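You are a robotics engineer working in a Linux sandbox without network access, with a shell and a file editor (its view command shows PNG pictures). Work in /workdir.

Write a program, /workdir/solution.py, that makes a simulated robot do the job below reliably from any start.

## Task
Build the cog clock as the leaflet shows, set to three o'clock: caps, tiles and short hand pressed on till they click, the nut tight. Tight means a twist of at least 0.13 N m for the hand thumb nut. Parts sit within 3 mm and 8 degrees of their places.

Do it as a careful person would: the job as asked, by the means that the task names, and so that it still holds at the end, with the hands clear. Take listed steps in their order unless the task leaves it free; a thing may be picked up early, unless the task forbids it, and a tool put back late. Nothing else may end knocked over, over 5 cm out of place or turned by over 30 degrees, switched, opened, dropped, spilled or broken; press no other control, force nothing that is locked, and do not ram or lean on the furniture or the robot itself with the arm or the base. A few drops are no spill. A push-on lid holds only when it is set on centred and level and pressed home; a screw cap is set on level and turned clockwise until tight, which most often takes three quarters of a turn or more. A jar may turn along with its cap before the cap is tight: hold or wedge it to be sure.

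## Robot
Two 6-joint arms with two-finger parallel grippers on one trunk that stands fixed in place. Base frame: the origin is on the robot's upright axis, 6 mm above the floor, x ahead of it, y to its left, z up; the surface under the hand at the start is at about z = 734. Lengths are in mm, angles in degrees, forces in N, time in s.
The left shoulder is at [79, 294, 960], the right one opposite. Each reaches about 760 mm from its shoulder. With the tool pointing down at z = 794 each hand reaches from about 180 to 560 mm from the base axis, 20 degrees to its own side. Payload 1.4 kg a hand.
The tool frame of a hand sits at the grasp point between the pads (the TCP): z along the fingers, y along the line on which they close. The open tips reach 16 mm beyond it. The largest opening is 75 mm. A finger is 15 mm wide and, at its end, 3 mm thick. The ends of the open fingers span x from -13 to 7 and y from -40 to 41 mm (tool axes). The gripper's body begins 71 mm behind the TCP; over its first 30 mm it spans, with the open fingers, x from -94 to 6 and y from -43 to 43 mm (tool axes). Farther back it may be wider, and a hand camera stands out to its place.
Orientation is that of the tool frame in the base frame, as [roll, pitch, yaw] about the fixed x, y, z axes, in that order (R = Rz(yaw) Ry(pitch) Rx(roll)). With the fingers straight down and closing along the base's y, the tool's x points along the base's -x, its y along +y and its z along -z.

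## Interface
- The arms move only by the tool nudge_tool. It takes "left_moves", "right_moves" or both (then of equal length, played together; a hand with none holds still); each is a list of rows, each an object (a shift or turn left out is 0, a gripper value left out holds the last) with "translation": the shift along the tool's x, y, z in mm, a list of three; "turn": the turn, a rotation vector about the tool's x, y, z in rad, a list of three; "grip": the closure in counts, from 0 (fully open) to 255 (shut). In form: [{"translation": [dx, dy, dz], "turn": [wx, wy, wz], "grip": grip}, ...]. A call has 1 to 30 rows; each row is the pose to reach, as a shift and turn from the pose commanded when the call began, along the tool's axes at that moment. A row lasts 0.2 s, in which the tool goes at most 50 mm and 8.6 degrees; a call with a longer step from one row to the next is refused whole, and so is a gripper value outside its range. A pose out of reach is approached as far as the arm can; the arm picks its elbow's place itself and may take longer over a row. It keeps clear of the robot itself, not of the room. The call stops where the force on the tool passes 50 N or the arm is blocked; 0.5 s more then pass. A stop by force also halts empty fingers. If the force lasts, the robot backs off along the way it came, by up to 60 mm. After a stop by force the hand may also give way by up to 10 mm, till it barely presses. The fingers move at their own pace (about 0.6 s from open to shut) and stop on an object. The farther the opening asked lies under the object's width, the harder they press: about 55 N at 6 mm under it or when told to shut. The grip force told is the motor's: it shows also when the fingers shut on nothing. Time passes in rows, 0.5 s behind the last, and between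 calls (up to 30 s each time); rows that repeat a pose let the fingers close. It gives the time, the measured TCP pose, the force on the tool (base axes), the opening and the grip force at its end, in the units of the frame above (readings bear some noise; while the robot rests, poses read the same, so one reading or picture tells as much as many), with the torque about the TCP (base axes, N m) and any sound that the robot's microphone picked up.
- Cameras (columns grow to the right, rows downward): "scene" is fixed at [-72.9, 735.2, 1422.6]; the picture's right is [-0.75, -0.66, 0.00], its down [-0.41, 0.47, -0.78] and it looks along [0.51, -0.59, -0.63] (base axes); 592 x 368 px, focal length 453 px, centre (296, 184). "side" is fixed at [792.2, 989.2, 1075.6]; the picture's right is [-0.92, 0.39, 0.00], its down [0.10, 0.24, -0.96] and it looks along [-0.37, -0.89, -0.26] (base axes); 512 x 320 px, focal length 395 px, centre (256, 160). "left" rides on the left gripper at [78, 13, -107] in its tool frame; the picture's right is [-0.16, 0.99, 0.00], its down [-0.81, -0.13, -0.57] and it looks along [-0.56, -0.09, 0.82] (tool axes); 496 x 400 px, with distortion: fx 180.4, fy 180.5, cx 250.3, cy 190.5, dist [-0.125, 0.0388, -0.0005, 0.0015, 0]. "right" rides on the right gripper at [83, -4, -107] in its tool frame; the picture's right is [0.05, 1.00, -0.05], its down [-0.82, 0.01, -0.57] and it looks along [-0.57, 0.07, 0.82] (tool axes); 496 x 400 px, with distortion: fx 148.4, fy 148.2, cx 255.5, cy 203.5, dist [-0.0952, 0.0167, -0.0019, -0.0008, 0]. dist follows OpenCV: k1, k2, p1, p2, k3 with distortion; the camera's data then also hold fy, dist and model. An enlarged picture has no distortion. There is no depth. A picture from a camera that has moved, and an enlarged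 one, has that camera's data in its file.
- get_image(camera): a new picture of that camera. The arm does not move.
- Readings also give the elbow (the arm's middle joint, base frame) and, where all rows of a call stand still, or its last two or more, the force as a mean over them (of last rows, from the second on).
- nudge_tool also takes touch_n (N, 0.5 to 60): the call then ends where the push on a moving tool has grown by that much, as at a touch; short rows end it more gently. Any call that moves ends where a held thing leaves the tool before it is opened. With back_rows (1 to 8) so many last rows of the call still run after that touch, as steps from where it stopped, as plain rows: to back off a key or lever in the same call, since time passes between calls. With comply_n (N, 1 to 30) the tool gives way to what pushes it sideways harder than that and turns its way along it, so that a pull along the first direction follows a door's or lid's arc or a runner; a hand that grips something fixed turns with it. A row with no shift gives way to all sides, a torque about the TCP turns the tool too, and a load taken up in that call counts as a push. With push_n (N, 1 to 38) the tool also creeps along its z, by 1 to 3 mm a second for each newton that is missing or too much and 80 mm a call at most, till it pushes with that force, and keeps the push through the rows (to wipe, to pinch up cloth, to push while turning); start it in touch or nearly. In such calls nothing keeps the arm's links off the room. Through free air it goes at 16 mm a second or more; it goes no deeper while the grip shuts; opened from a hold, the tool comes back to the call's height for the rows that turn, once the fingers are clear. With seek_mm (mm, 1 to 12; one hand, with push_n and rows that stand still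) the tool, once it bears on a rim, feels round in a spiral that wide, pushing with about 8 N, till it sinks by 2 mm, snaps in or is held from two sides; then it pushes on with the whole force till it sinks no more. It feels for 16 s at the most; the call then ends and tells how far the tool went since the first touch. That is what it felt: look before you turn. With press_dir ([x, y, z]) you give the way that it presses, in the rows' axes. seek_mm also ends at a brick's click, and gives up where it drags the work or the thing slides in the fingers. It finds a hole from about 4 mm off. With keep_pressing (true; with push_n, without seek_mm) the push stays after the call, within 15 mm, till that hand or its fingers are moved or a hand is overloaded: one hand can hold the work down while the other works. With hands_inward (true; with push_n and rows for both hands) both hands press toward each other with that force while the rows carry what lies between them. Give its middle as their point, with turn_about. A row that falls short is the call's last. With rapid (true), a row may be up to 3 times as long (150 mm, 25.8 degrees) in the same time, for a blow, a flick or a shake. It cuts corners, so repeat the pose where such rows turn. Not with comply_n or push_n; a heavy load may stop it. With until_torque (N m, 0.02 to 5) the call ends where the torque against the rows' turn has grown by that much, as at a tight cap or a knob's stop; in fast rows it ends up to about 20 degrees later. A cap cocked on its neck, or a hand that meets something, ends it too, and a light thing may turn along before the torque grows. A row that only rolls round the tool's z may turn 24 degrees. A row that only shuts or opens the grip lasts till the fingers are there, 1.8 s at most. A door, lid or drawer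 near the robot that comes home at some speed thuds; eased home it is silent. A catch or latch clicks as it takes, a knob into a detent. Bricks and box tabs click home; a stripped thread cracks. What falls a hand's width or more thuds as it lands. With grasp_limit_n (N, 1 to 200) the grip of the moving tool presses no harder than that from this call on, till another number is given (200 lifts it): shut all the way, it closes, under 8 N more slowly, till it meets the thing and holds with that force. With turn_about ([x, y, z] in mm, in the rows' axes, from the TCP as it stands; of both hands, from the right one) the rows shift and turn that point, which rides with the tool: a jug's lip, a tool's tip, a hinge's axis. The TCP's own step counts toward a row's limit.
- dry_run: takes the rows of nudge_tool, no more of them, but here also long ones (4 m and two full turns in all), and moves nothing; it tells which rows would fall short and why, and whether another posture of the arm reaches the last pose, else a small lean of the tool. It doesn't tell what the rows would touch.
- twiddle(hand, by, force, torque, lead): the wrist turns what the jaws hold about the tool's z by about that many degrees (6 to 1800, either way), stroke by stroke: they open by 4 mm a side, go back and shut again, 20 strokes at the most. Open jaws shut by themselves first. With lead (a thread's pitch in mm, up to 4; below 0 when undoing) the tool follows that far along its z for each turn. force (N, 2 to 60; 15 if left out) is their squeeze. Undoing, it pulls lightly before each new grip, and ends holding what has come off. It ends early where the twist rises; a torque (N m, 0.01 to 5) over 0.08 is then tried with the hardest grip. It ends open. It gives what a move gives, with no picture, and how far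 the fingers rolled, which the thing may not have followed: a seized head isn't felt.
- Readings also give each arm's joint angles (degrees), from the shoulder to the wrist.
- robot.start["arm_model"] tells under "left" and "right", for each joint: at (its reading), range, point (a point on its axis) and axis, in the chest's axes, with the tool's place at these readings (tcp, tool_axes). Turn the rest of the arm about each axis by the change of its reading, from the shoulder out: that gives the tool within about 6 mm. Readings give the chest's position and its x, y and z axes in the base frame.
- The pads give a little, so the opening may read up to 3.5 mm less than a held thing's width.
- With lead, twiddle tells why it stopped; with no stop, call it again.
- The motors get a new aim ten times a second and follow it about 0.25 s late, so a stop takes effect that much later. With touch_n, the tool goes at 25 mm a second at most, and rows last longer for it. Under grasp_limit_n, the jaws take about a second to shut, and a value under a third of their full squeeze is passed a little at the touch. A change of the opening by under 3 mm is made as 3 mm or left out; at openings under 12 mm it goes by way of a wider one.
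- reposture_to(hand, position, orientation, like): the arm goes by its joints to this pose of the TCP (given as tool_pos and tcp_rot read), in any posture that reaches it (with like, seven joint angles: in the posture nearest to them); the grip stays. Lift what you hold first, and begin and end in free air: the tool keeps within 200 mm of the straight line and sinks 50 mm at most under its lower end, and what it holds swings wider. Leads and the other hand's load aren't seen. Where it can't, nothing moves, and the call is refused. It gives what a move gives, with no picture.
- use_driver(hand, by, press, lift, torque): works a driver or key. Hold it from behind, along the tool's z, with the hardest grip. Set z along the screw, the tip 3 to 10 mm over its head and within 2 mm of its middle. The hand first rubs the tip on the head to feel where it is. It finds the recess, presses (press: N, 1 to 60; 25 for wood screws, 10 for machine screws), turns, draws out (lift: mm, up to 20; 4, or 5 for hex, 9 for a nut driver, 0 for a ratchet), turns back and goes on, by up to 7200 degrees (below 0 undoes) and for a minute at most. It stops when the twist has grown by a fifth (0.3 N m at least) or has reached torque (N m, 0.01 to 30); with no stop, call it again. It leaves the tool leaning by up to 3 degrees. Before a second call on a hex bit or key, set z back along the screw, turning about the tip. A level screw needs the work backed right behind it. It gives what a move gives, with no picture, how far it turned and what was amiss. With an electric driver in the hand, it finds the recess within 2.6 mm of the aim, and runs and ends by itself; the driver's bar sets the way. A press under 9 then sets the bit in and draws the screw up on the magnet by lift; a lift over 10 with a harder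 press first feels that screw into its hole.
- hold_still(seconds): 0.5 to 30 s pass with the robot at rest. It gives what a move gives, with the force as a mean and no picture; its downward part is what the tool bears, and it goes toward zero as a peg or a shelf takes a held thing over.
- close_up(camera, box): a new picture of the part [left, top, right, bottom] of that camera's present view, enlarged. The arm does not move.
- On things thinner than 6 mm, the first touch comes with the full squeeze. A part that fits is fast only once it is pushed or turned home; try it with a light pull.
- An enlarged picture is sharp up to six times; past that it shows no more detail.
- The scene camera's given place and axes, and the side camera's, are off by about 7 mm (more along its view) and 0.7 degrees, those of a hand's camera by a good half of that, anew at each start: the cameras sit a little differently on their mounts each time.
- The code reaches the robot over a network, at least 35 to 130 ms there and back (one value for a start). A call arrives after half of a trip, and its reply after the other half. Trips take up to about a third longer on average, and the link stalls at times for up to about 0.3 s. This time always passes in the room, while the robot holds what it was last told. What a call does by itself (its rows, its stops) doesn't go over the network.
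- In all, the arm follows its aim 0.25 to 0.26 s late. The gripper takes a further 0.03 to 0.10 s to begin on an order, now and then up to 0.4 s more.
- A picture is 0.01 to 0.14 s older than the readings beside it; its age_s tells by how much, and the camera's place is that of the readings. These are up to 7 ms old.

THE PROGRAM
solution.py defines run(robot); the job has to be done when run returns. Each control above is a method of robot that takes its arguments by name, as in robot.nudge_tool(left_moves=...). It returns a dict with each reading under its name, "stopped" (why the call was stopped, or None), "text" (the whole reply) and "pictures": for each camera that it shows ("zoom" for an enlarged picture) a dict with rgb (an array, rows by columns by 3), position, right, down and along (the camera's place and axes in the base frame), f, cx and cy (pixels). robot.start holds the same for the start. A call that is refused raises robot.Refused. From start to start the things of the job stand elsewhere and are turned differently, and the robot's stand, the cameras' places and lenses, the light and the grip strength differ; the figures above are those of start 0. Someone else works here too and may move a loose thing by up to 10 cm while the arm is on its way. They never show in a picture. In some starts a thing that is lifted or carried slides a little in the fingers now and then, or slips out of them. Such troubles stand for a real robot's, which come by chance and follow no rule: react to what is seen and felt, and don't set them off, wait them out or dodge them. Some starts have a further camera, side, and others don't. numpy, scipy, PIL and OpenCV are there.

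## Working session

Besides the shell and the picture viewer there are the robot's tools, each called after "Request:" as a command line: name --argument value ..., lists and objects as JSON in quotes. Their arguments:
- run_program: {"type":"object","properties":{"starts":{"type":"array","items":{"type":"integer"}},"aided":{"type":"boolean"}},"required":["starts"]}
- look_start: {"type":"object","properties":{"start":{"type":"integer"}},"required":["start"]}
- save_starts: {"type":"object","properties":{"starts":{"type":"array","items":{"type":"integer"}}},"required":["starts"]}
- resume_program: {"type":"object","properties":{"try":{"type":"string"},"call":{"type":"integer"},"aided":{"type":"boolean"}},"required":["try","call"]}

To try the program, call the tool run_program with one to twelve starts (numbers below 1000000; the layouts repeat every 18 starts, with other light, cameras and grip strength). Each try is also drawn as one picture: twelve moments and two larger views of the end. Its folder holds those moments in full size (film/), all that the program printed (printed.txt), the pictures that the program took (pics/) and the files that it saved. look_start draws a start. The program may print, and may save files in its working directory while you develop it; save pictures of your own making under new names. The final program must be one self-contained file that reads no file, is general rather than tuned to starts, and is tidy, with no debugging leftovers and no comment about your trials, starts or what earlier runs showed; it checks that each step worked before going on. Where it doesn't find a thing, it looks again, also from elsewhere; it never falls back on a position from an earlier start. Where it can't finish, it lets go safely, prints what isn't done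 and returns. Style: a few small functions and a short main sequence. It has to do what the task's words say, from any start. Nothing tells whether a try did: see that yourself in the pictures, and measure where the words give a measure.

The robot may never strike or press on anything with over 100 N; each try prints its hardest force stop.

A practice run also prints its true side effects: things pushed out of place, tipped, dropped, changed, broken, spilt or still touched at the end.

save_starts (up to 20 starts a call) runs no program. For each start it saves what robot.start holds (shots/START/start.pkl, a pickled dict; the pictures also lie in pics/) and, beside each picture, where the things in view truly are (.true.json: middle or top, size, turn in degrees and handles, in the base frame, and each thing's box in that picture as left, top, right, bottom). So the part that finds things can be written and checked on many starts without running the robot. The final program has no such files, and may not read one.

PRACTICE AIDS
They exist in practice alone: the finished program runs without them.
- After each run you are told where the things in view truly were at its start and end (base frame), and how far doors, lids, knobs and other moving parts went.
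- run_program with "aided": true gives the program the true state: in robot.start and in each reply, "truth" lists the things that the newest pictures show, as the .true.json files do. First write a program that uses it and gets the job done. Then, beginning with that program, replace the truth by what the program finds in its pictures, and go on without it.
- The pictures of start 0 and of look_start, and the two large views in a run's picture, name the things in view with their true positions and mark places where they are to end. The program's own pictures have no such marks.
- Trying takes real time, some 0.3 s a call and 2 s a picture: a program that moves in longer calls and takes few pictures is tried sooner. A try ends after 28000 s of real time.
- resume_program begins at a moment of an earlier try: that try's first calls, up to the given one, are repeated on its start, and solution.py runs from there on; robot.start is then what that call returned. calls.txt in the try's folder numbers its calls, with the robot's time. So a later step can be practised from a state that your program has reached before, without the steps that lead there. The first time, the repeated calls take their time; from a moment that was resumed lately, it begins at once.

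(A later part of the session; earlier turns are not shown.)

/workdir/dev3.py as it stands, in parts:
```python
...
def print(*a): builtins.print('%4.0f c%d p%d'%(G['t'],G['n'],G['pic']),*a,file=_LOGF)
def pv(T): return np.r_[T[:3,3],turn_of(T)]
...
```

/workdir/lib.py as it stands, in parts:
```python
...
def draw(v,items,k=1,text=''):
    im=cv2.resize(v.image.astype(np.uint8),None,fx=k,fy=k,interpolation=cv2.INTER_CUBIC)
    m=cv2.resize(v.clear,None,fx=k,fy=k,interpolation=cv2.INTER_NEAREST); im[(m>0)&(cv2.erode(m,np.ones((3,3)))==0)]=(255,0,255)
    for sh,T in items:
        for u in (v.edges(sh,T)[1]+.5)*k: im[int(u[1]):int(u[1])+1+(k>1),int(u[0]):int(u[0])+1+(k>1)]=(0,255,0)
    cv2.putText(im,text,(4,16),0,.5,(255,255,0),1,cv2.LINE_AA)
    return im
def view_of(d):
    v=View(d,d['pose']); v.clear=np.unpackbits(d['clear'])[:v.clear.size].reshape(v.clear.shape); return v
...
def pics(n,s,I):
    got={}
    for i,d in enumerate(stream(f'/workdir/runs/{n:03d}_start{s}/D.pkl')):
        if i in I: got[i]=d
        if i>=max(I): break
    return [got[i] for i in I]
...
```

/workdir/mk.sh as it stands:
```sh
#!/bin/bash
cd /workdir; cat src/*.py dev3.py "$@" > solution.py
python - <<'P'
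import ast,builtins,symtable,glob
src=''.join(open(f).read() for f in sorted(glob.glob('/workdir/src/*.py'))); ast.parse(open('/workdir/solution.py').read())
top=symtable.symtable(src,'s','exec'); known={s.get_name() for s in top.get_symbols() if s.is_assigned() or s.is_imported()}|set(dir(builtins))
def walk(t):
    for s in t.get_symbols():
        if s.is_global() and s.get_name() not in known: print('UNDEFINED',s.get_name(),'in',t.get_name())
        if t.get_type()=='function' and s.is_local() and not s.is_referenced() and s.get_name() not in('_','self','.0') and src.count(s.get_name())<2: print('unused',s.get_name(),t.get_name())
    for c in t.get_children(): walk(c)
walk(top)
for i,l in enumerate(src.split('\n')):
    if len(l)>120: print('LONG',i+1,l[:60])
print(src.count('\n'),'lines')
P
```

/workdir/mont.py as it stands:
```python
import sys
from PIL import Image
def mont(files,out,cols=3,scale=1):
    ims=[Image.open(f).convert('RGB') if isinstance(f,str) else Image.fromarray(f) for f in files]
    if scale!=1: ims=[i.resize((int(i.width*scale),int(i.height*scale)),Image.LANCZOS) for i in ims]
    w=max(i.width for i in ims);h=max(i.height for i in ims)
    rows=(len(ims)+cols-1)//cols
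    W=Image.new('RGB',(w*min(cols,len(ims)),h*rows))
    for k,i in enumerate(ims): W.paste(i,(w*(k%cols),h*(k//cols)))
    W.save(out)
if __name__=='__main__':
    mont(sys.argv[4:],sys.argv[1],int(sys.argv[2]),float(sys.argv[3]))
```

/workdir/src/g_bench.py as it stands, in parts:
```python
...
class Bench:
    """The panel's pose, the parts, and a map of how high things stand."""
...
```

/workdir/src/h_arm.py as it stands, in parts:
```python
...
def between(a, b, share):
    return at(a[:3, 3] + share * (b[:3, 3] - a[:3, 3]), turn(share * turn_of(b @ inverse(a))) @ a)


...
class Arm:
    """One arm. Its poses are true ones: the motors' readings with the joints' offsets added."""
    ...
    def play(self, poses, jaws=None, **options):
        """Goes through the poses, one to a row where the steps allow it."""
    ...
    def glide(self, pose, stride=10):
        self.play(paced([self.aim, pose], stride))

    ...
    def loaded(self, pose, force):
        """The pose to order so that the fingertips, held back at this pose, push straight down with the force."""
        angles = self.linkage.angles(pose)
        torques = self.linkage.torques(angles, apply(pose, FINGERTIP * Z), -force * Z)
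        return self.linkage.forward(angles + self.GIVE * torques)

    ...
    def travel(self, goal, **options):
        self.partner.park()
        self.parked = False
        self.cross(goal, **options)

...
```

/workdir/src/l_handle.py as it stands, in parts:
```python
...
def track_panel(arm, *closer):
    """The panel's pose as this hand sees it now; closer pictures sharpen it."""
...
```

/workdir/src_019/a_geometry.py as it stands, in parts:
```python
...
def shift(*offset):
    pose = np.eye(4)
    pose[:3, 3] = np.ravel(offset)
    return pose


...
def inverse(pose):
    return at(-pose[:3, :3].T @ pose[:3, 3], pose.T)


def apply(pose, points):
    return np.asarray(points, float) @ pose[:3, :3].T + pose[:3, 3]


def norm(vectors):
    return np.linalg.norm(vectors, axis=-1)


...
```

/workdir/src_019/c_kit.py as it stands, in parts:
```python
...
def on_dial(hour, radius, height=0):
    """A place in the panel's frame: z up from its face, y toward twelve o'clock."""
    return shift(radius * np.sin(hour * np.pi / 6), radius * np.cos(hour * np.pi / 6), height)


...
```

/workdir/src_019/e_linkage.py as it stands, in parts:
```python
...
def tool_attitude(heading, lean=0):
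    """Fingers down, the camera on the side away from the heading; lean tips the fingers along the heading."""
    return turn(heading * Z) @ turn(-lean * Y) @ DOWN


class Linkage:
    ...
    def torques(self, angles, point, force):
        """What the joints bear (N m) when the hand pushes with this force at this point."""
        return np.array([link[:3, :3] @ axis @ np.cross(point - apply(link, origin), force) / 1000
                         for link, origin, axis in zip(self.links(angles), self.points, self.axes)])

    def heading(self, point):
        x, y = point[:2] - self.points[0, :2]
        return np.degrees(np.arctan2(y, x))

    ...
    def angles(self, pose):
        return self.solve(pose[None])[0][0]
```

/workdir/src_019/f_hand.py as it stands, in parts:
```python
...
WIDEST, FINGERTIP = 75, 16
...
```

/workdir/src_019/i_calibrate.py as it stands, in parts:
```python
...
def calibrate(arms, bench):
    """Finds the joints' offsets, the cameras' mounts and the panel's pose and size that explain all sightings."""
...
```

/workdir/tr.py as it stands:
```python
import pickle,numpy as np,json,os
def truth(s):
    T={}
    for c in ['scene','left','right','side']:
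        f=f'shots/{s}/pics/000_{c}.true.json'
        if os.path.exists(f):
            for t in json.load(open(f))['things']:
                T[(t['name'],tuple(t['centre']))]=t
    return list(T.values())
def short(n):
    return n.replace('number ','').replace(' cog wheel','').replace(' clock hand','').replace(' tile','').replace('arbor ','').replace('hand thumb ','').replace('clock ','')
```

```bash
cd /workdir && for s in 0 1 2 5 6 8 11 14; do echo == $s; grep -E "Trying|Not done|No click|NO CLICK|TIGHT|END|Error|withdraw|missing|   ! " runs/020_start$s/log.txt | grep -v "heard: snap$" | awk '{k=$0; sub(/^ *[0-9]+ c[0-9]+ p[0-9]+/,"",k); if(k!=p)print; p=k}' | cut -c1-190 | head -16; done; grep -h "  press" runs/020_start*/log.txt | sed 's/.*press//' | tr -d '\n' | sed 's/ clicked//g; s/, / /g'
```

```text
== 0
 149 c103 p66 surveyed [-380. -154.  378.  146.] missing []
 421 c309 p154   press [11, 16, 24, 25, 25, 27, 30, 31, 33, 38, 42, 46] NO CLICK
 988 c748 p265 TIGHT 72 base 6 sd 2.0 -3 2 1 0 0 5 0 0 0 16 30 28 panel [-5.2 -1.8 -0.2]
 992 c749 p265 END real 1707 s, in calls 1568, cpu 97 rss 191 panel moved [-3.6 -3.  -0.6]
== 1
 159 c109 p72 surveyed [-378. -161.  379.  149.] missing []
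 170 c118 p74 Trying again: the teal cog does not sit right in the fingers.
 576 c415 p188   press [14, 17, 26, 25, 24, 27, 29, 27, 29, 32, 36, 41] NO CLICK
 578 c419 p190 Trying again: the tile VI does not sit squarely on its pin.
 999 c740 p273 TIGHT 64 base 5 sd 2.6 -4 -4 -4 0 2 1 8 3 36 -1 20 34 panel [ -7.4  -1.  -10.2]
1003 c741 p273 END real 1845 s, in calls 1702, cpu 99 rss 190 panel moved [ -5.7  -1.6 -10.7]
== 2
 142 c109 p74 surveyed [-371. -166.  370.  151.] missing []
 579 c430 p209 Trying again: the tile XII does not sit right in the fingers.
 729 c553 p229 Not done: the tile XII could not be put on. The nut is not tight; still to be put on: tile XII, short hand, long hand, nut.
 739 c558 p229 END real 1157 s, in calls 1002, cpu 109 rss 191 panel moved [ 1.8 -2.4  0.2]
== 5
 169 c109 p72 surveyed [-358. -154.  358.  142.] missing ['tile XII']
 395 c270 p142   press [14, 17, 15, 13, 12, 18, 21, 25, 27, 27, 34, 36] NO CLICK
 398 c274 p144 Trying again: the cap at 4 does not sit squarely on its pin.
 713 c490 p327 Trying again: the cap at 4 is nowhere to be seen.
    if t-T0>M.get('LIMIT',3600): raise TimeoutError
TimeoutError
2837 c2169 p1746 END real 3600 s, in calls 2324, cpu 1225 rss 190 panel moved [ 0.5 -3.4 -0.1]
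== 6
 140 c109 p74 surveyed [-377. -154.  378.  143.] missing ['cap at 12']
 783 c595 p300 Trying again: the short hand does not sit right in the fingers.
1124 c855 p357 TIGHT 69 base 7 sd 1.9 -1 14 21 10 6 3 8 7 11 20 12 42 panel [-10.8  -2.8  -1.5]
1128 c856 p357 END real 1833 s, in calls 1630, cpu 153 rss 191 panel moved [-11.8  -6.5  -1.3]
== 8
 153 c124 p89 surveyed [-377. -156.  380.  144.] missing ['tile VI', 'long hand']
 647 c472 p230    ! nudge_tool stopped in row 12 (left hand): the force on the tool passed its limit at 51 N (the readings are from after the stop); the commanded pose is now the measured on
 647 c473 p231 Trying again: the tile XII does not sit right in the fingers.
 704 c515 p244    ! nudge_tool heard: snap | stopped in row 7 (left hand): the force on the tool passed its limit at 60 N (the readings are from after the stop); the commanded pose is now th
 704 c517 p246 Trying again: the panel is not to be made out.
    if t-T0>M.get('LIMIT',3600): raise TimeoutError
TimeoutError
1146 c810 p519 END real 3602 s, in calls 3052, cpu 500 rss 190 panel moved [-1.7 -1.2  0.4]
== 11
 136 c99 p64 surveyed [-357. -159.  358.  147.] missing []
 307 c232 p128 Trying again: the gold cog is hard to make out.
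 698 c452 p260 Not done: the gold cog could not be put on. The nut is not tight; still to be put on: gold cog, cap at 4, cap at 8, cap at 12, tile IX, tile VI, tile III, tile XII, short hand
 702 c453 p260 END real 851 s, in calls 643, cpu 163 rss 191 panel moved [-0.2 -6.7 -0.3]
== 14
 145 c106 p71 surveyed [-378. -162.  377.  143.] missing []
 648 c471 p209 Trying again: the tile XII does not sit right in the fingers.
 721 c498 p219 Trying again: the tile XII is hard to make out.
1466 c750 p327 Not done: the tile XII could not be put on. The nut is not tight; still to be put on: tile XII, short hand, long hand, nut.
1472 c751 p327 END real 1626 s, in calls 1407, cpu 166 rss 190 panel moved [-2.4  4.6  0.4]
 [10 21] [11 16 24 25 25 27 30 31 33 38 42 46] NO CLICK [12 20] [13 22 25] [13 21 26] [12 22 26] [12 21 27] [15 22 27] [12] [15 23] [14 22 25] [13 21 25] [15 20 25] [14 17 26 25 24 27 29 27 29 32 36 41] NO CLICK [16 21 27] [13 20 24] [11 19 25] [10] [10 18 24] [14 22 26] [14 19 25] [] [9] [] [16 22] [15 22] [16 26] [11] [] [12] [14 17 15 13 12 18 21 25 27 27 34 36] NO CLICK [14 22 28] [9 15 22 24 27 29 31] [15 22] [12 21] [11] [10] [14] [14] [14 21 26] [14 21 27] [13 21] [12] [] []
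```

```bash
cd /workdir && f(){ echo == $1; sed -n "/$2/,\$p" runs/020_start$1/log.txt | grep -v "  no " | cut -c1-115 | head -$3; }; f 2 "PART tile XII" 24; f 8 "PART tile XII" 44; f 14 "PART tile XII" 26; f 5 "PART cap at 4" 14; f 11 "PART gold" 12
```

```text
== 2
 540 c407 p204 PART tile XII
 540 c407 p204  plan right lean 10/9 j4 114 STAGED cost 1.1
 546 c409 p205   id tile XII [ 409. -284.] z-3.9 tilt 0 ( tile XII 0.54 tile XII 0.54 )
 549 c412 p205   creep [-1.1  1.5  0.8] 2 [ 0.8 -0.1 -0.5] F [-3.9 -0.5  1.6]
 551 c415 p206   held 0.65 open 28.1 [ 1.1 -0.2  0.8  0.6 -0.1 -0.6]
 551 c415 p206   seatcost inf j4 14
 560 c419 p206  set down tile XII [ 550.8 -340.1  746.9]
 560 c419 p206  plan right lean 45/45 j4 71 direct cost 4.0
 568 c422 p207   id tile XII [ 553. -340.] z-3.5 tilt 1 ( tile XII 0.47 tile XII 0.47 )
 572 c425 p207   creep [-0.7  2.   0.1] 2 [-0.1 -0.3 -0.7] F [-5.5 -0.9  0.9]
 575 c428 p208   held 0.36 0.34 open 28.1 [-0.5 -0.1 -0.2 -0.2  1.3 -0.1]
 575 c428 p208   seatcost 3.7 j4 52
 579 c430 p209   held 0.03 0.16 open 28.1 [0. 0. 0. 0. 0. 0.]
 579 c430 p209 Trying again: the tile XII does not sit right in the fingers.
 587 c434 p209  set down tile XII [ 590.3 -336.5  743.1]
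 587 c434 p209  plan right lean 45/45 j4 104 direct cost 4.1
 590 c436 p210   id tile XII [ 593. -336.] z-3.6 tilt 1 ( tile XII 0.45 tile XII 0.45 )
 594 c439 p210   creep [-2.   0.5 -1.4] 2 [-0.3  0.4 -0.8] F [ 0.6 -0.2  1.9]
 596 c442 p211   held 0.34 0.50 open 28.1 [ 3.1 -0.3  0.6  0.9 13.3 -0.1]
 596 c442 p211   seatcost 99.7 j4 75
 602 c446 p211  set down tile XII [ 606.6 -293.2  745.9]
 602 c446 p211  plan right lean 45/45 j4 100 direct cost 3.5
 604 c448 p212   id tile XII [ 609. -294.] z-3.4 tilt 1 ( tile XII 0.46 tile XII 0.46 )
 608 c450 p212   creep [-1.7  0.3 -0.6] 1 [-0.3 -0.  -0.8] F [-5.6 -0.2  1.9]
== 8
 601 c446 p222 PART tile XII
 601 c446 p222  plan right lean 10/10 j4 108 STAGED cost 0.1
 606 c448 p223   id tile XII [ 429. -261.] z-1.1 tilt 0 ( tile XII 0.55 tile XII 0.55 )
 608 c450 p223   creep [-1.8  0.1  0.3] 1 [-0.1 -0.1  0.1] F [-5.5 -0.9  2.1]
 610 c453 p224   held 0.63 open 28.1 [ 0.6 -0.   0.8  0.1  1.5  0. ]
 610 c453 p224   seatcost inf j4 14
 618 c457 p224  set down tile XII [402.1 -57.2 749.8]
 618 c457 p224  plan left lean 30/30 j4 82 direct cost 1.5
 628 c460 p225   id tile XII [405. -60.] z+0.3 tilt 1 ( tile XII 0.56 tile XII 0.56 )
 631 c462 p225   creep [0.1 1.6 0.3] 1 [-0.3  0.2 -0.1] F [-1.3  1.   2. ]
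 633 c465 p226   held 0.54 open 28.1 [-0.8 -0.1 -0.5  0.2  0.3  0.3]
 633 c465 p226   seatcost 1.9 j4 44
 638 c468 p228   seat 0.48 0.41 [ 3.2  1.9 15.1 -0.8 -0.1 -1. ] F [-1.1 -0.3  1.5]
 643 c470 p229   held 0.05 0.19 open 28.1 [ 6.4  1.6 -0.1 -0.9 34.9  0.5]
 643 c471 p230   seat 0.19 0.43 [ -1.5  -5.3  -2.2 -34.8   1.   -0. ] F [-2.3 -0.4  4.3]
 647 c472 p230    ! nudge_tool stopped in row 12 (left hand): the force on the tool passed its limit at 51 N (the r
 647 c473 p231   held -0.12 0.01 open 28.1 [0. 0. 0. 0. 0. 0.]
 647 c473 p231 Trying again: the tile XII does not sit right in the fingers.
 656 c479 p231  set down tile XII [572.9 300.4 750.9]
 656 c479 p231  plan left lean 30/30 j4 90 direct cost 1.3
 659 c481 p232   id tile XII [573. 300.] z-1.0 tilt 1 ( tile XII 0.57 tile XII 0.57 )
 663 c484 p232   creep [-1.2 -0.2  1. ] 2 [ 0.5  0.5 -0.5] F [-6.2 -1.5  1.7]
 665 c487 p233   held 0.56 open 28.1 [ 0.  -0.1  0.  -0.   0.6 -0.1]
 665 c487 p233   seatcost 1.6 j4 48
 668 c490 p235   seat 0.44 0.38 [ 1.3 -1.2 15.1 -0.1  0.3 -0.7] F [-0.6 -0.3  2. ]
 672 c492 p236   held 0.05 0.20 open 28.1 [ 7.   1.6 -1.1 -0.2 33.  -0.7]
 672 c493 p237   seat 0.20 0.42 [ -1.5  -6.3  -1.2 -32.8   0.3   0.5] F [-2.9  1.6  3.9]
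 677 c495 p238   held -0.08 0.04 open 28.1 [0. 0. 0. 0. 0. 0.]
 677 c495 p238 Trying again: the tile XII does not sit right in the fingers.
 685 c499 p238  set down tile XII [571.  300.7 748.6]
 685 c499 p238  plan left lean 30/30 j4 91 direct cost 1.3
 688 c501 p239   id tile XII [575. 301.] z-1.0 tilt 1 ( tile XII 0.53 tile XII 0.53 )
 692 c505 p239   creep [-1.6 -0.6  1. ] 3 [ 0.6  0.1 -0.7] F [1.3 0.2 2.3]
 694 c508 p240   held 0.56 open 28.1 [-0.6 -0.1 -0.4 -0.1  0.7  0. ]
 694 c508 p240   seatcost 1.6 j4 49
 698 c511 p242   seat 0.46 0.38 [-1.  -2.7 12.5 -0.3  0.5 -0.9] F [ 0.9 -0.5  1.2]
 702 c513 p243   held 0.04 0.18 open 28.1 [ 6.3  1.3  0.5 -1.5 35.8  0.1]
 702 c514 p244   seat 0.18 0.42 [ -1.   -4.9  -1.8 -35.6   1.4   0.2] F [-10.2   4.4   1.2]
 704 c515 p244    ! nudge_tool heard: snap | stopped in row 7 (left hand): the force on the tool passed its limit a
 704 c516 p245   held -0.03 0.22 open 28.1 [ -4.3   4.2 -10.1   1.6  32.5   0.5]
 704 c517 p246   panel 0.10 [0. 0. 0.]
 704 c517 p246 Trying again: the panel is not to be made out.
 714 c523 p246  set down tile XII [525.9 292.7 769.8]
 714 c523 p246  search tile XII [525.9 292.7 769.8]
== 14
 593 c437 p198 PART tile XII
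 593 c437 p198  plan right lean 10/10 j4 105 STAGED cost 0.5
 602 c440 p199   id tile XII [ 428. -226.] z-5.3 tilt 1 ( tile XII 0.58 tile XII 0.58 )
 606 c444 p199   creep [-1.7 -1.1  0.5] 3 [-0.8  0.4 -1.1] F [ 4.5 -0.2  1.1]
 608 c447 p200   held 0.64 open 17.0 [-0.6  0.1 -0.6 -0.1 -0.2 -0.7]
 608 c447 p200   seatcost inf j4 14
 616 c451 p200  set down tile XII [411.3 -46.7 766.6]
 616 c451 p200  plan left lean 30/30 j4 96 direct cost 1.3
 626 c454 p201   id tile XII [410. -49.] z+0.4 tilt 1 ( tile XII 0.58 tile XII 0.58 )
 630 c457 p201   creep [0.4 1.9 0.9] 2 [0.4 0.4 0.1] F [-4.2  3.8  1.1]
 632 c460 p202   held 0.52 open 28.5 [ 1.4 -0.2  0.9  0.6 -0.3 -0.2]
 632 c460 p202   seatcost 1.8 j4 45
 636 c463 p204   seat 0.45 0.37 [ 2.6 -4.7 14.9 -1.2 -0.1 -1.2] F [ 0.6 -0.7  2. ]
 640 c465 p205   held 0.27 0.28 open 28.5 [ 0.  -0.  -0.   0.1  0.2 -0.1]
 640 c466 p206   seat 0.28 0.40 [ 2.5  4.4  5.5  0.8 -0.2 -0.4] F [-11.    3.4   2.8]
 644 c468 p207   held 0.07 0.19 open 28.5 [ 0.2 -0.8 -4.5  0.7 28.2 -0.5]
 644 c469 p208   seat 0.19 0.38 [  0.9  -1.8   6.1 -27.9  -1.3   0.3] F [-9.3  3.2  0.6]
 648 c470 p208    ! nudge_tool heard: snap
 648 c471 p209   held -0.16 0.11 open 28.5 [0. 0. 0. 0. 0. 0.]
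 648 c471 p209 Trying again: the tile XII does not sit right in the fingers.
 657 c475 p209  set down tile XII [476.3 -18.8 789.3]
 657 c475 p209  plan left lean 30/30 j4 84 direct cost 1.3
 659 c477 p210  search tile XII [475.9 -18.3 789.4]
 670 c481 p212   id tile XII [481. -16.] z+25.2 tilt 0 ( tile XII 0.69 long hand 0.13 )
 670 c481 p212  plan left lean 30/30 j4 83 direct cost 1.3
 680 c484 p213  search tile XII [480.5 -16.1 792.3]
== 5
 350 c239 p134 PART cap at 4
 350 c239 p134  plan right lean 5/5 j4 136 direct cost 2.9
 359 c242 p135   id cap at 4 [ 304. -318.] z-4.6 tilt 2 ( cap at 4 0.56 nut 0.51 )
 363 c245 p135   creep [-1.6 -0.6  0.3] 2 [ 0.1  0.3 -0.8] F [-2.1  0.7  0.3]
 365 c248 p136   held 0.24 0.30 open 13.6 [ 0.  -0.1 -0.  -0.   0.4  0. ]
 365 c248 p136   seatcost 0.1 j4 83
 370 c250 p137   held 0.25 0.29 open 13.6 [ 0.  -0.  -0.  -0.   0.1 -0. ]
 370 c251 p138   seat 0.29 0.45 [-0.7  0.2 15.7  0.1  0.1  0.2] F [-0.5  0.1  1.8]
 374 c253 p139   held 0.30 0.47 open 13.6 [ 5.3  0.1  3.  -1.   7.   0.1]
 374 c254 p140   seat 0.47 0.47 [-5.  -0.3 -2.7  0.9  6.9  0.1] F [2.7 2.3 3.7]
 378 c256 p141   held 0.21 0.26 open 13.6 [-0.1 -0.4  0.  -0.  -0.   0. ]
 378 c257 p142   seat 0.26 0.44 [ 2.4 -0.8  2.8  0.1 -0.1  0.2] F [-0.5 -1.4  4.5]
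 395 c270 p142   press [14, 17, 15, 13, 12, 18, 21, 25, 27, 27, 34, 36] NO CLICK
 398 c274 p144   confirm 0.22 [ 3.3 -3.2 -2.5] tilt 2 
== 11
 275 c215 p118 PART gold cog
 275 c215 p118  plan left lean 25/12 j4 103 direct cost 0.3
 280 c217 p119  search gold cog [421.9 474.7 743.1]
 285 c220 p121   id gold cog [425. 473.] z-12.7 tilt 15 ( gold cog 0.47 nut 0.35 )
 285 c220 p121  plan left lean 25/12 j4 103 direct cost 0.3
 290 c222 p122  search gold cog [424.5 474.5 743.2]
 294 c225 p124   id gold cog [424. 473.] z-13.2 tilt 16 ( gold cog 0.46 nut 0.34 )
 294 c225 p124  plan left lean 25/12 j4 103 direct cost 0.3
 298 c227 p125  search gold cog [423.7 474.3 742.8]
 302 c230 p127   id gold cog [424. 473.] z-12.5 tilt 15 ( gold cog 0.46 nut 0.37 )
 302 c230 p127  plan left lean 25/12 j4 103 direct cost 0.3
 307 c232 p128 Trying again: the gold cog is hard to make out.
```

```bash
cd /workdir && cat > sh2.py <<'E'
# sh2.py run start:i,i start:i ...
from lib import *
import sys
ims=[]
for a in sys.argv[2:]:
    st,I=a.split(':'); I=[int(i) for i in I.split(',')]
    ims+=[draw(view_of(d),[],text=f"s{st} {i} {d['tag']} t{d['t']:.0f}") for i,d in zip(I,pics(int(sys.argv[1]),st,I))]
mont(ims,'v/a.png',4,.7 if len(ims)>2 else 1)
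E
python sh2.py 20 2:208,209,211 8:227,229,231 14:205,207 5:139,141,144 11:119; grep -E "p(119|122) " runs/020_start11/log.txt
```

```text
 280 c217 p119   no [422. 475. 743.] ( nut 0.24 gold cog 0.23 )
 280 c217 p119  search gold cog [421.9 474.7 743.1]
 290 c222 p122   no [424. 474. 743.] ( nut 0.27 cap at 8 0.25 )
 290 c222 p122  search gold cog [424.5 474.5 743.2]
```

View /workdir/v/a.png

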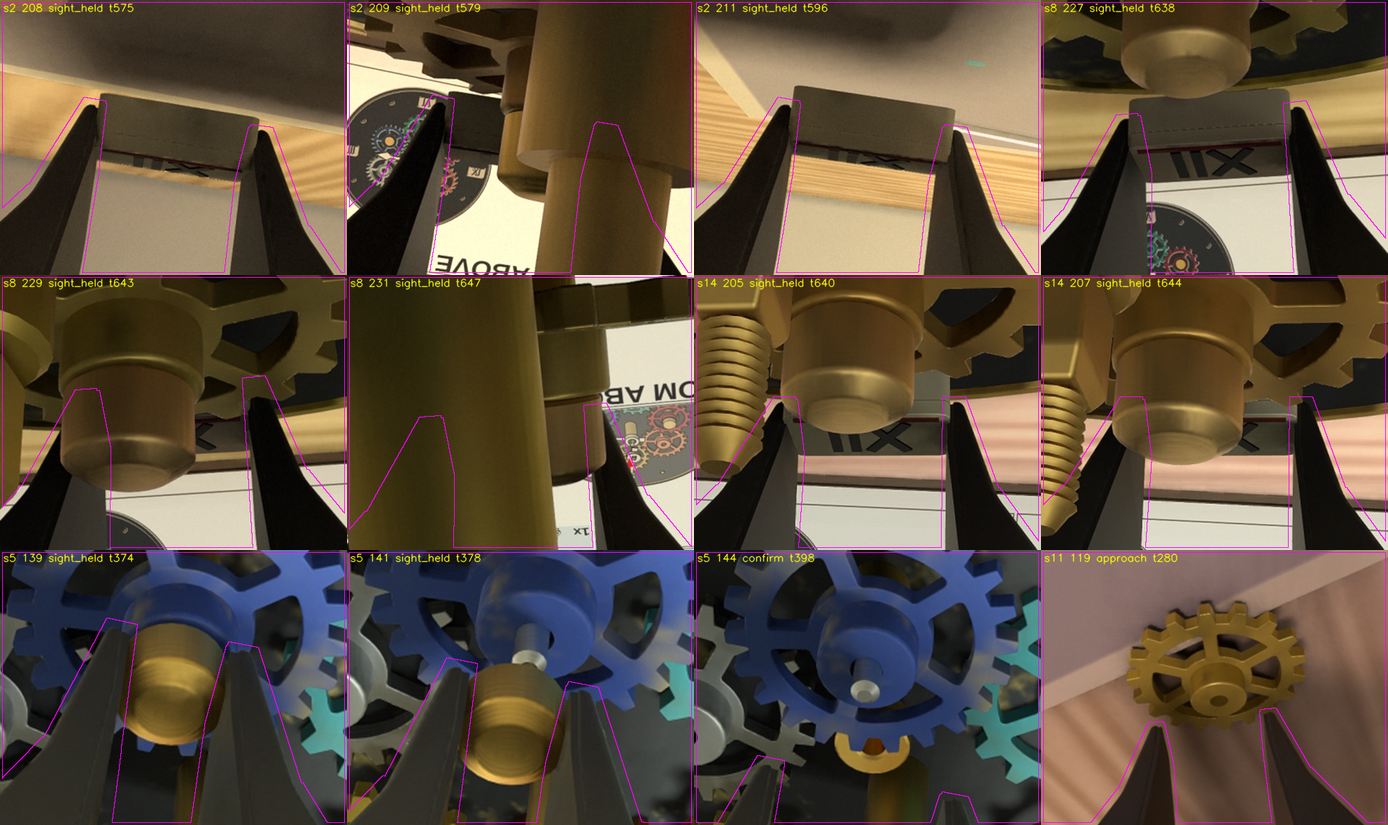

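```bash
cd /workdir && cat > t20.py <<'E'
def main(robot):
    bench=Bench(); left,right=arms=[Arm(robot,s,bench) for s in('left','right')]; left.partner,right.partner=right,left
    calibrate(arms,bench); arm=left; rec=[]
    for hour,lean in ((6,0),(6,12),(12,30)):
        top=apply(bench.panel@on_dial(hour,78),0*Z)
        tool=inverse(bench.panel)@shift(top)@tool_attitude(arm.linkage.heading(top),lean)@shift(-3,0,-FINGERTIP)
        arm.travel(bench.panel@shift(10*Z)@tool,jaws=0,settle=True)
        home=track_panel(arm)@tool; p0=bench.panel
        arm.glide(shift(2*Z)@home,4); print('lean',lean,'tau/10N',arm.linkage.torques(arm.linkage.angles(home),top,-10*Z).round(1))
        for force in (12,22,30,38,46,54,62,70):
            if arm.reply['stopped'] or norm(arm.force)>44: break
            arm.play([between(arm.aim,arm.loaded(home,force),s) for s in(.35,.7,1)])
            print(force,'F',arm.force,'tip',apply(arm.pose,16*Z)-apply(home,16*Z),'dq',arm.linkage.angles(arm.order)-arm.linkage.angles(arm.reading),'q',arm.linkage.angles(arm.pose)-arm.linkage.angles(home))
        arm.play([between(arm.aim,home,.5),home]); arm.glide(shift(10*Z)@home); track_panel(arm); print('panel',pv(inverse(p0)@bench.panel))
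E
./mk.sh t20.py
```

```text
1532 lines
```

Request:
run_program --starts '[1]'

```text
start 1: the program ran to its end; ended at 136 s after 90 calls; force stops 1, the hardest at 51 N; side effects: none; picture: runs/021_start1/film.png
truly, at the start (base frame, mm): copper cog wheel middle [555.0, 480.0, 750.0], turned 67.0 degrees; silver cog wheel middle [358.0, 378.0, 750.0], turned -29.0 degrees; teal cog wheel middle [702.0, 428.0, 740.0], turned 158.0 degrees; gold cog wheel middle [320.0, 505.0, 750.0], turned 158.0 degrees; red cog wheel middle [417.0, 476.0, 750.0], turned 46.0 degrees; blue cog wheel middle [483.0, 378.0, 750.0], turned 83.0 degrees; long clock hand middle [632.0, 18.0, 749.0], turned -45.0 degrees; arbor cap middle [471.0, 7.0, 750.0], turned -25.0 degrees; arbor cap middle [601.0, -196.0, 750.0], turned -141.0 degrees; arbor cap middle [477.0, -93.0, 750.0], turned 132.0 degrees; number twelve tile middle [404.0, -194.0, 749.0], turned -70.0 degrees; number three tile middle [371.0, -112.0, 749.0], turned -18.0 degrees; number six tile middle [526.0, -6.0, 749.0], turned 125.0 degrees; number nine tile middle [490.0, -159.0, 749.0], turned 141.0 degrees; short clock hand middle [336.0, -33.0, 738.0], turned -87.0 degrees; hand thumb nut middle [347.0, 122.0, 749.0], turned 161.0 degrees
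truly, at the end (base frame, mm): copper cog wheel middle [555.0, 480.0, 750.0], turned 67.0 degrees; silver cog wheel middle [358.0, 378.0, 750.0], turned -29.0 degrees; teal cog wheel middle [702.0, 428.0, 740.0], turned 158.0 degrees; gold cog wheel middle [320.0, 505.0, 750.0], turned 158.0 degrees; red cog wheel middle [417.0, 476.0, 750.0], turned 46.0 degrees; blue cog wheel middle [483.0, 378.0, 750.0], turned 83.0 degrees; long clock hand middle [632.0, 18.0, 749.0], turned -45.0 degrees; arbor cap middle [471.0, 7.0, 750.0], turned -25.0 degrees; arbor cap middle [601.0, -196.0, 750.0], turned -141.0 degrees; arbor cap middle [477.0, -93.0, 750.0], turned 132.0 degrees; number twelve tile middle [404.0, -194.0, 749.0], turned -70.0 degrees; number three tile middle [371.0, -112.0, 749.0], turned -18.0 degrees; number six tile middle [526.0, -6.0, 749.0], turned 125.0 degrees; number nine tile middle [490.0, -159.0, 749.0], turned 141.0 degrees; short clock hand middle [336.0, -33.0, 738.0], turned -87.0 degrees; hand thumb nut middle [347.0, 122.0, 749.0], turned 161.0 degrees
```

```bash
cd /workdir && cut -d' ' -f5- runs/021_start1/log.txt | tr -s ' ' | cut -c1-150
```

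```text
p23 calibrated [493.6 165.4 773.5 -0. -0. -84.2] 0.926 [-0.7 0. -0.2 0.2 -1.2 4. ] [-0.7 0.4 -0.1 -0. -1.4 -1.7]
p24 lean 0 tau/10N [ 0. 3.6 1.8 -0.5 -0. -0. ]
p24 12 F [ 3.9 -1.5 11. ] tip [-1.3 1.7 -2.2] dq [ 0.1 0.7 -0.1 -0.8 -0.1 0.1] q [-0.1 0.1 0.4 -0.3 0.1 -0.1]
p24 22 F [-0.1 -0.3 14.9] tip [-1.7 1.6 -2.9] dq [ 0.1 1.2 0.2 -1.7 -0.1 0.1] q [-0.1 0.2 0.4 -0.3 0.1 -0.1]
p24 30 F [ 3.1 -1.9 23.5] tip [-2.5 2.1 -4. ] dq [ 0.1 1.6 0.3 -2.4 -0.1 0.1] q [-0.1 0.3 0.5 -0.3 0.1 -0.1]
p24 38 F [ 0.7 -0.4 28.2] tip [-4.5 2.8 -5.8] dq [ 0. 1.8 0.4 -3.2 -0.1 0.1] q [-0. 0.6 0.6 -0.1 0.2 -0.1]
p24 46 F [ 4.5 -0.8 30.7] tip [-5.1 3.2 -7.9] dq [ 0.1 2. 0.5 -3.8 -0.1 0.1] q [-0.1 0.9 0.7 -0.3 0.2 -0.1]
p24 54 F [-0.4 0.1 35.2] tip [-6.1 3.7 -9.9] dq [ 0.1 2.2 0.7 -4.5 -0.2 0.1] q [-0.1 1.2 0.7 -0.3 0.2 -0.1]
p24 62 F [ 3.4 -0.1 41.6] tip [ -6.6 3.3 -10.8] dq [-0. 2.6 0.9 -5.1 -0.2 0.1] q [ 0. 1.3 0.7 -0.4 0.2 -0.1]
p24 70 F [-2.1 1. 48.2] tip [ -6.9 3.9 -11.7] dq [ 0. 2.9 1.2 -6. -0.2 0. ] q [-0. 1.5 0.6 -0.3 0.2 -0.1]
panel [-0.1 -0.5 -0. 0. -0. 0. ]
lean 12 tau/10N [ 0. 3.6 2.1 0.1 0. -0. ]
12 F [-0.9 0.5 9.6] tip [-3.4 1.6 -1.3] dq [-0. 0.7 0.2 -0.2 -0.2 -0.2] q [0. 0.1 0.2 0.5 0.2 0.2]
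22 F [ 2. -1.1 20. ] tip [-4.3 1.8 -2.2] dq [-0. 1.4 0.2 0.3 -0.2 -0.3] q [0. 0. 0.5 0.2 0.2 0.2]
30 F [-1.5 0.7 23.8] tip [-9.1 1.6 -5.6] dq [-0.1 1.1 0.9 -0.6 0.3 -0.3] q [ 0.1 0.8 0.1 1.3 -0.3 0.3]
38 F [-0.8 0.2 28. ] tip [-12.2 3.3 -7.6] dq [-0. 1.5 0.8 -0.5 0.4 -0.2] q [ 0. 0.9 0.4 1.4 -0.4 0.2]
46 F [ 0.6 -1.2 30.3] tip [-14.1 3.5 -10.6] dq [-0.1 1.6 0.8 -0.2 0.4 -0.3] q [ 0.1 1.3 0.6 1.2 -0.3 0.3]
54 F [ 2.3 -2.1 37.9] tip [-14.8 3.8 -11.7] dq [-0.1 2.1 0.8 0.3 0.4 -0.3] q [ 0.1 1.4 0.9 0.9 -0.3 0.3]
62 F [-2.2 0. 43.9] tip [-15.7 3.3 -12.3] dq [-0.2 2.6 0.9 0.5 0.4 -0.3] q [ 0.2 1.4 1. 0.9 -0.3 0.3]
 ! nudge_tool stopped in row 3 (left hand): the force on the tool passed its limit at 51 N (the readings are from after the stop); the commanded pose 
70 F [-1.7 -0.6 20.2] tip [-10. 0.8 -4.8] dq [0. 0. 0. 0. 0. 0.] q [ 0.1 0.5 0.4 1.1 -0.7 0.3]
panel [-1.1 0.2 -0. -0. -0. 0.1]
lean 30 tau/10N [ 0. 5.1 3.1 0.9 0. -0. ]
12 F [-1.4 0.8 15.8] tip [-3.4 1.1 -1.9] dq [ 0. 0.9 0.7 1.3 -0. -0.1] q [-0. 0.1 -0.2 1. 0. 0.1]
22 F [-4.3 0.9 25.3] tip [-4.8 1.5 -4.3] dq [ 0.1 1.8 0.6 3.6 0.1 -0.1] q [-0.1 0.2 0.3 0.5 -0.1 0.1]
30 F [-3.4 1.2 27.4] tip [ -9.1 2. -10.4] dq [ 0. 2. 0.8 4.8 0.1 -0.1] q [-0. 0.7 0.6 0.8 -0.1 0.1]
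38 F [-7.4 1.9 33.3] tip [-11.2 2.4 -13.7] dq [ 0. 2.4 1.1 6.2 0.1 -0. ] q [-0. 1. 0.7 0.9 -0.1 0. ]
46 F [-6.1 2.5 40.7] tip [-12.8 2. -15.1] dq [-0.1 3.1 1.1 7.8 0.1 -0.1] q [ 0.1 1. 0.9 0.8 -0.1 0.1]
54 F [-3.3 0.1 47. ] tip [-13.3 2.9 -16.6] dq [ 0. 3.6 1.5 9.3 0.2 -0.1] q [-0. 1.2 0.9 0.9 -0.2 0.1]
panel [-0.6 0.5 0. 0. -0. 0.1]
END real 192 s, in calls 184, cpu 9 rss 161 panel moved [-0.4 1.3 0.1]
```

```bash
cd /workdir && ls && wc -l src/*.py
```

```text
an1.pkl
an1.py
an10.py
an11.py
an12.py
an13.py
an14.py
an15.py
an16.py
an17.py
an18.py
an2.py
an2left.pkl
an2right.pkl
an3.py
an4.py
an5.py
an6.py
an7.py
an8.py
an9.py
ba0.pkl
ba0.py
base0.py
cal.py
cal_finger.py
cal_panel.py
cal_parts.py
cal_parts2.py
cal_parts3.py
dev1.py
dev2.py
dev3.py
ed.py
lg.sh
lib.py
mk.sh
mont.py
off.py
pics
runs
sh.py
sh2.py
shots
solution.py
src
src_019
start0
t1.py
t2.py
t20.py
t3.py
t4.py
t5.py
t6.py
t7.py
t8.py
t9.py
tr.py
v
   70 src/a_geometry.py
   91 src/b_edges.py
   88 src/c_kit.py
  212 src/d_view.py
   72 src/e_linkage.py
   47 src/f_hand.py
  110 src/g_bench.py
  187 src/h_arm.py
   92 src/i_calibrate.py
  133 src/j_find.py
  108 src/k_plan.py
  322 src/l_handle.py
 1532 total
```

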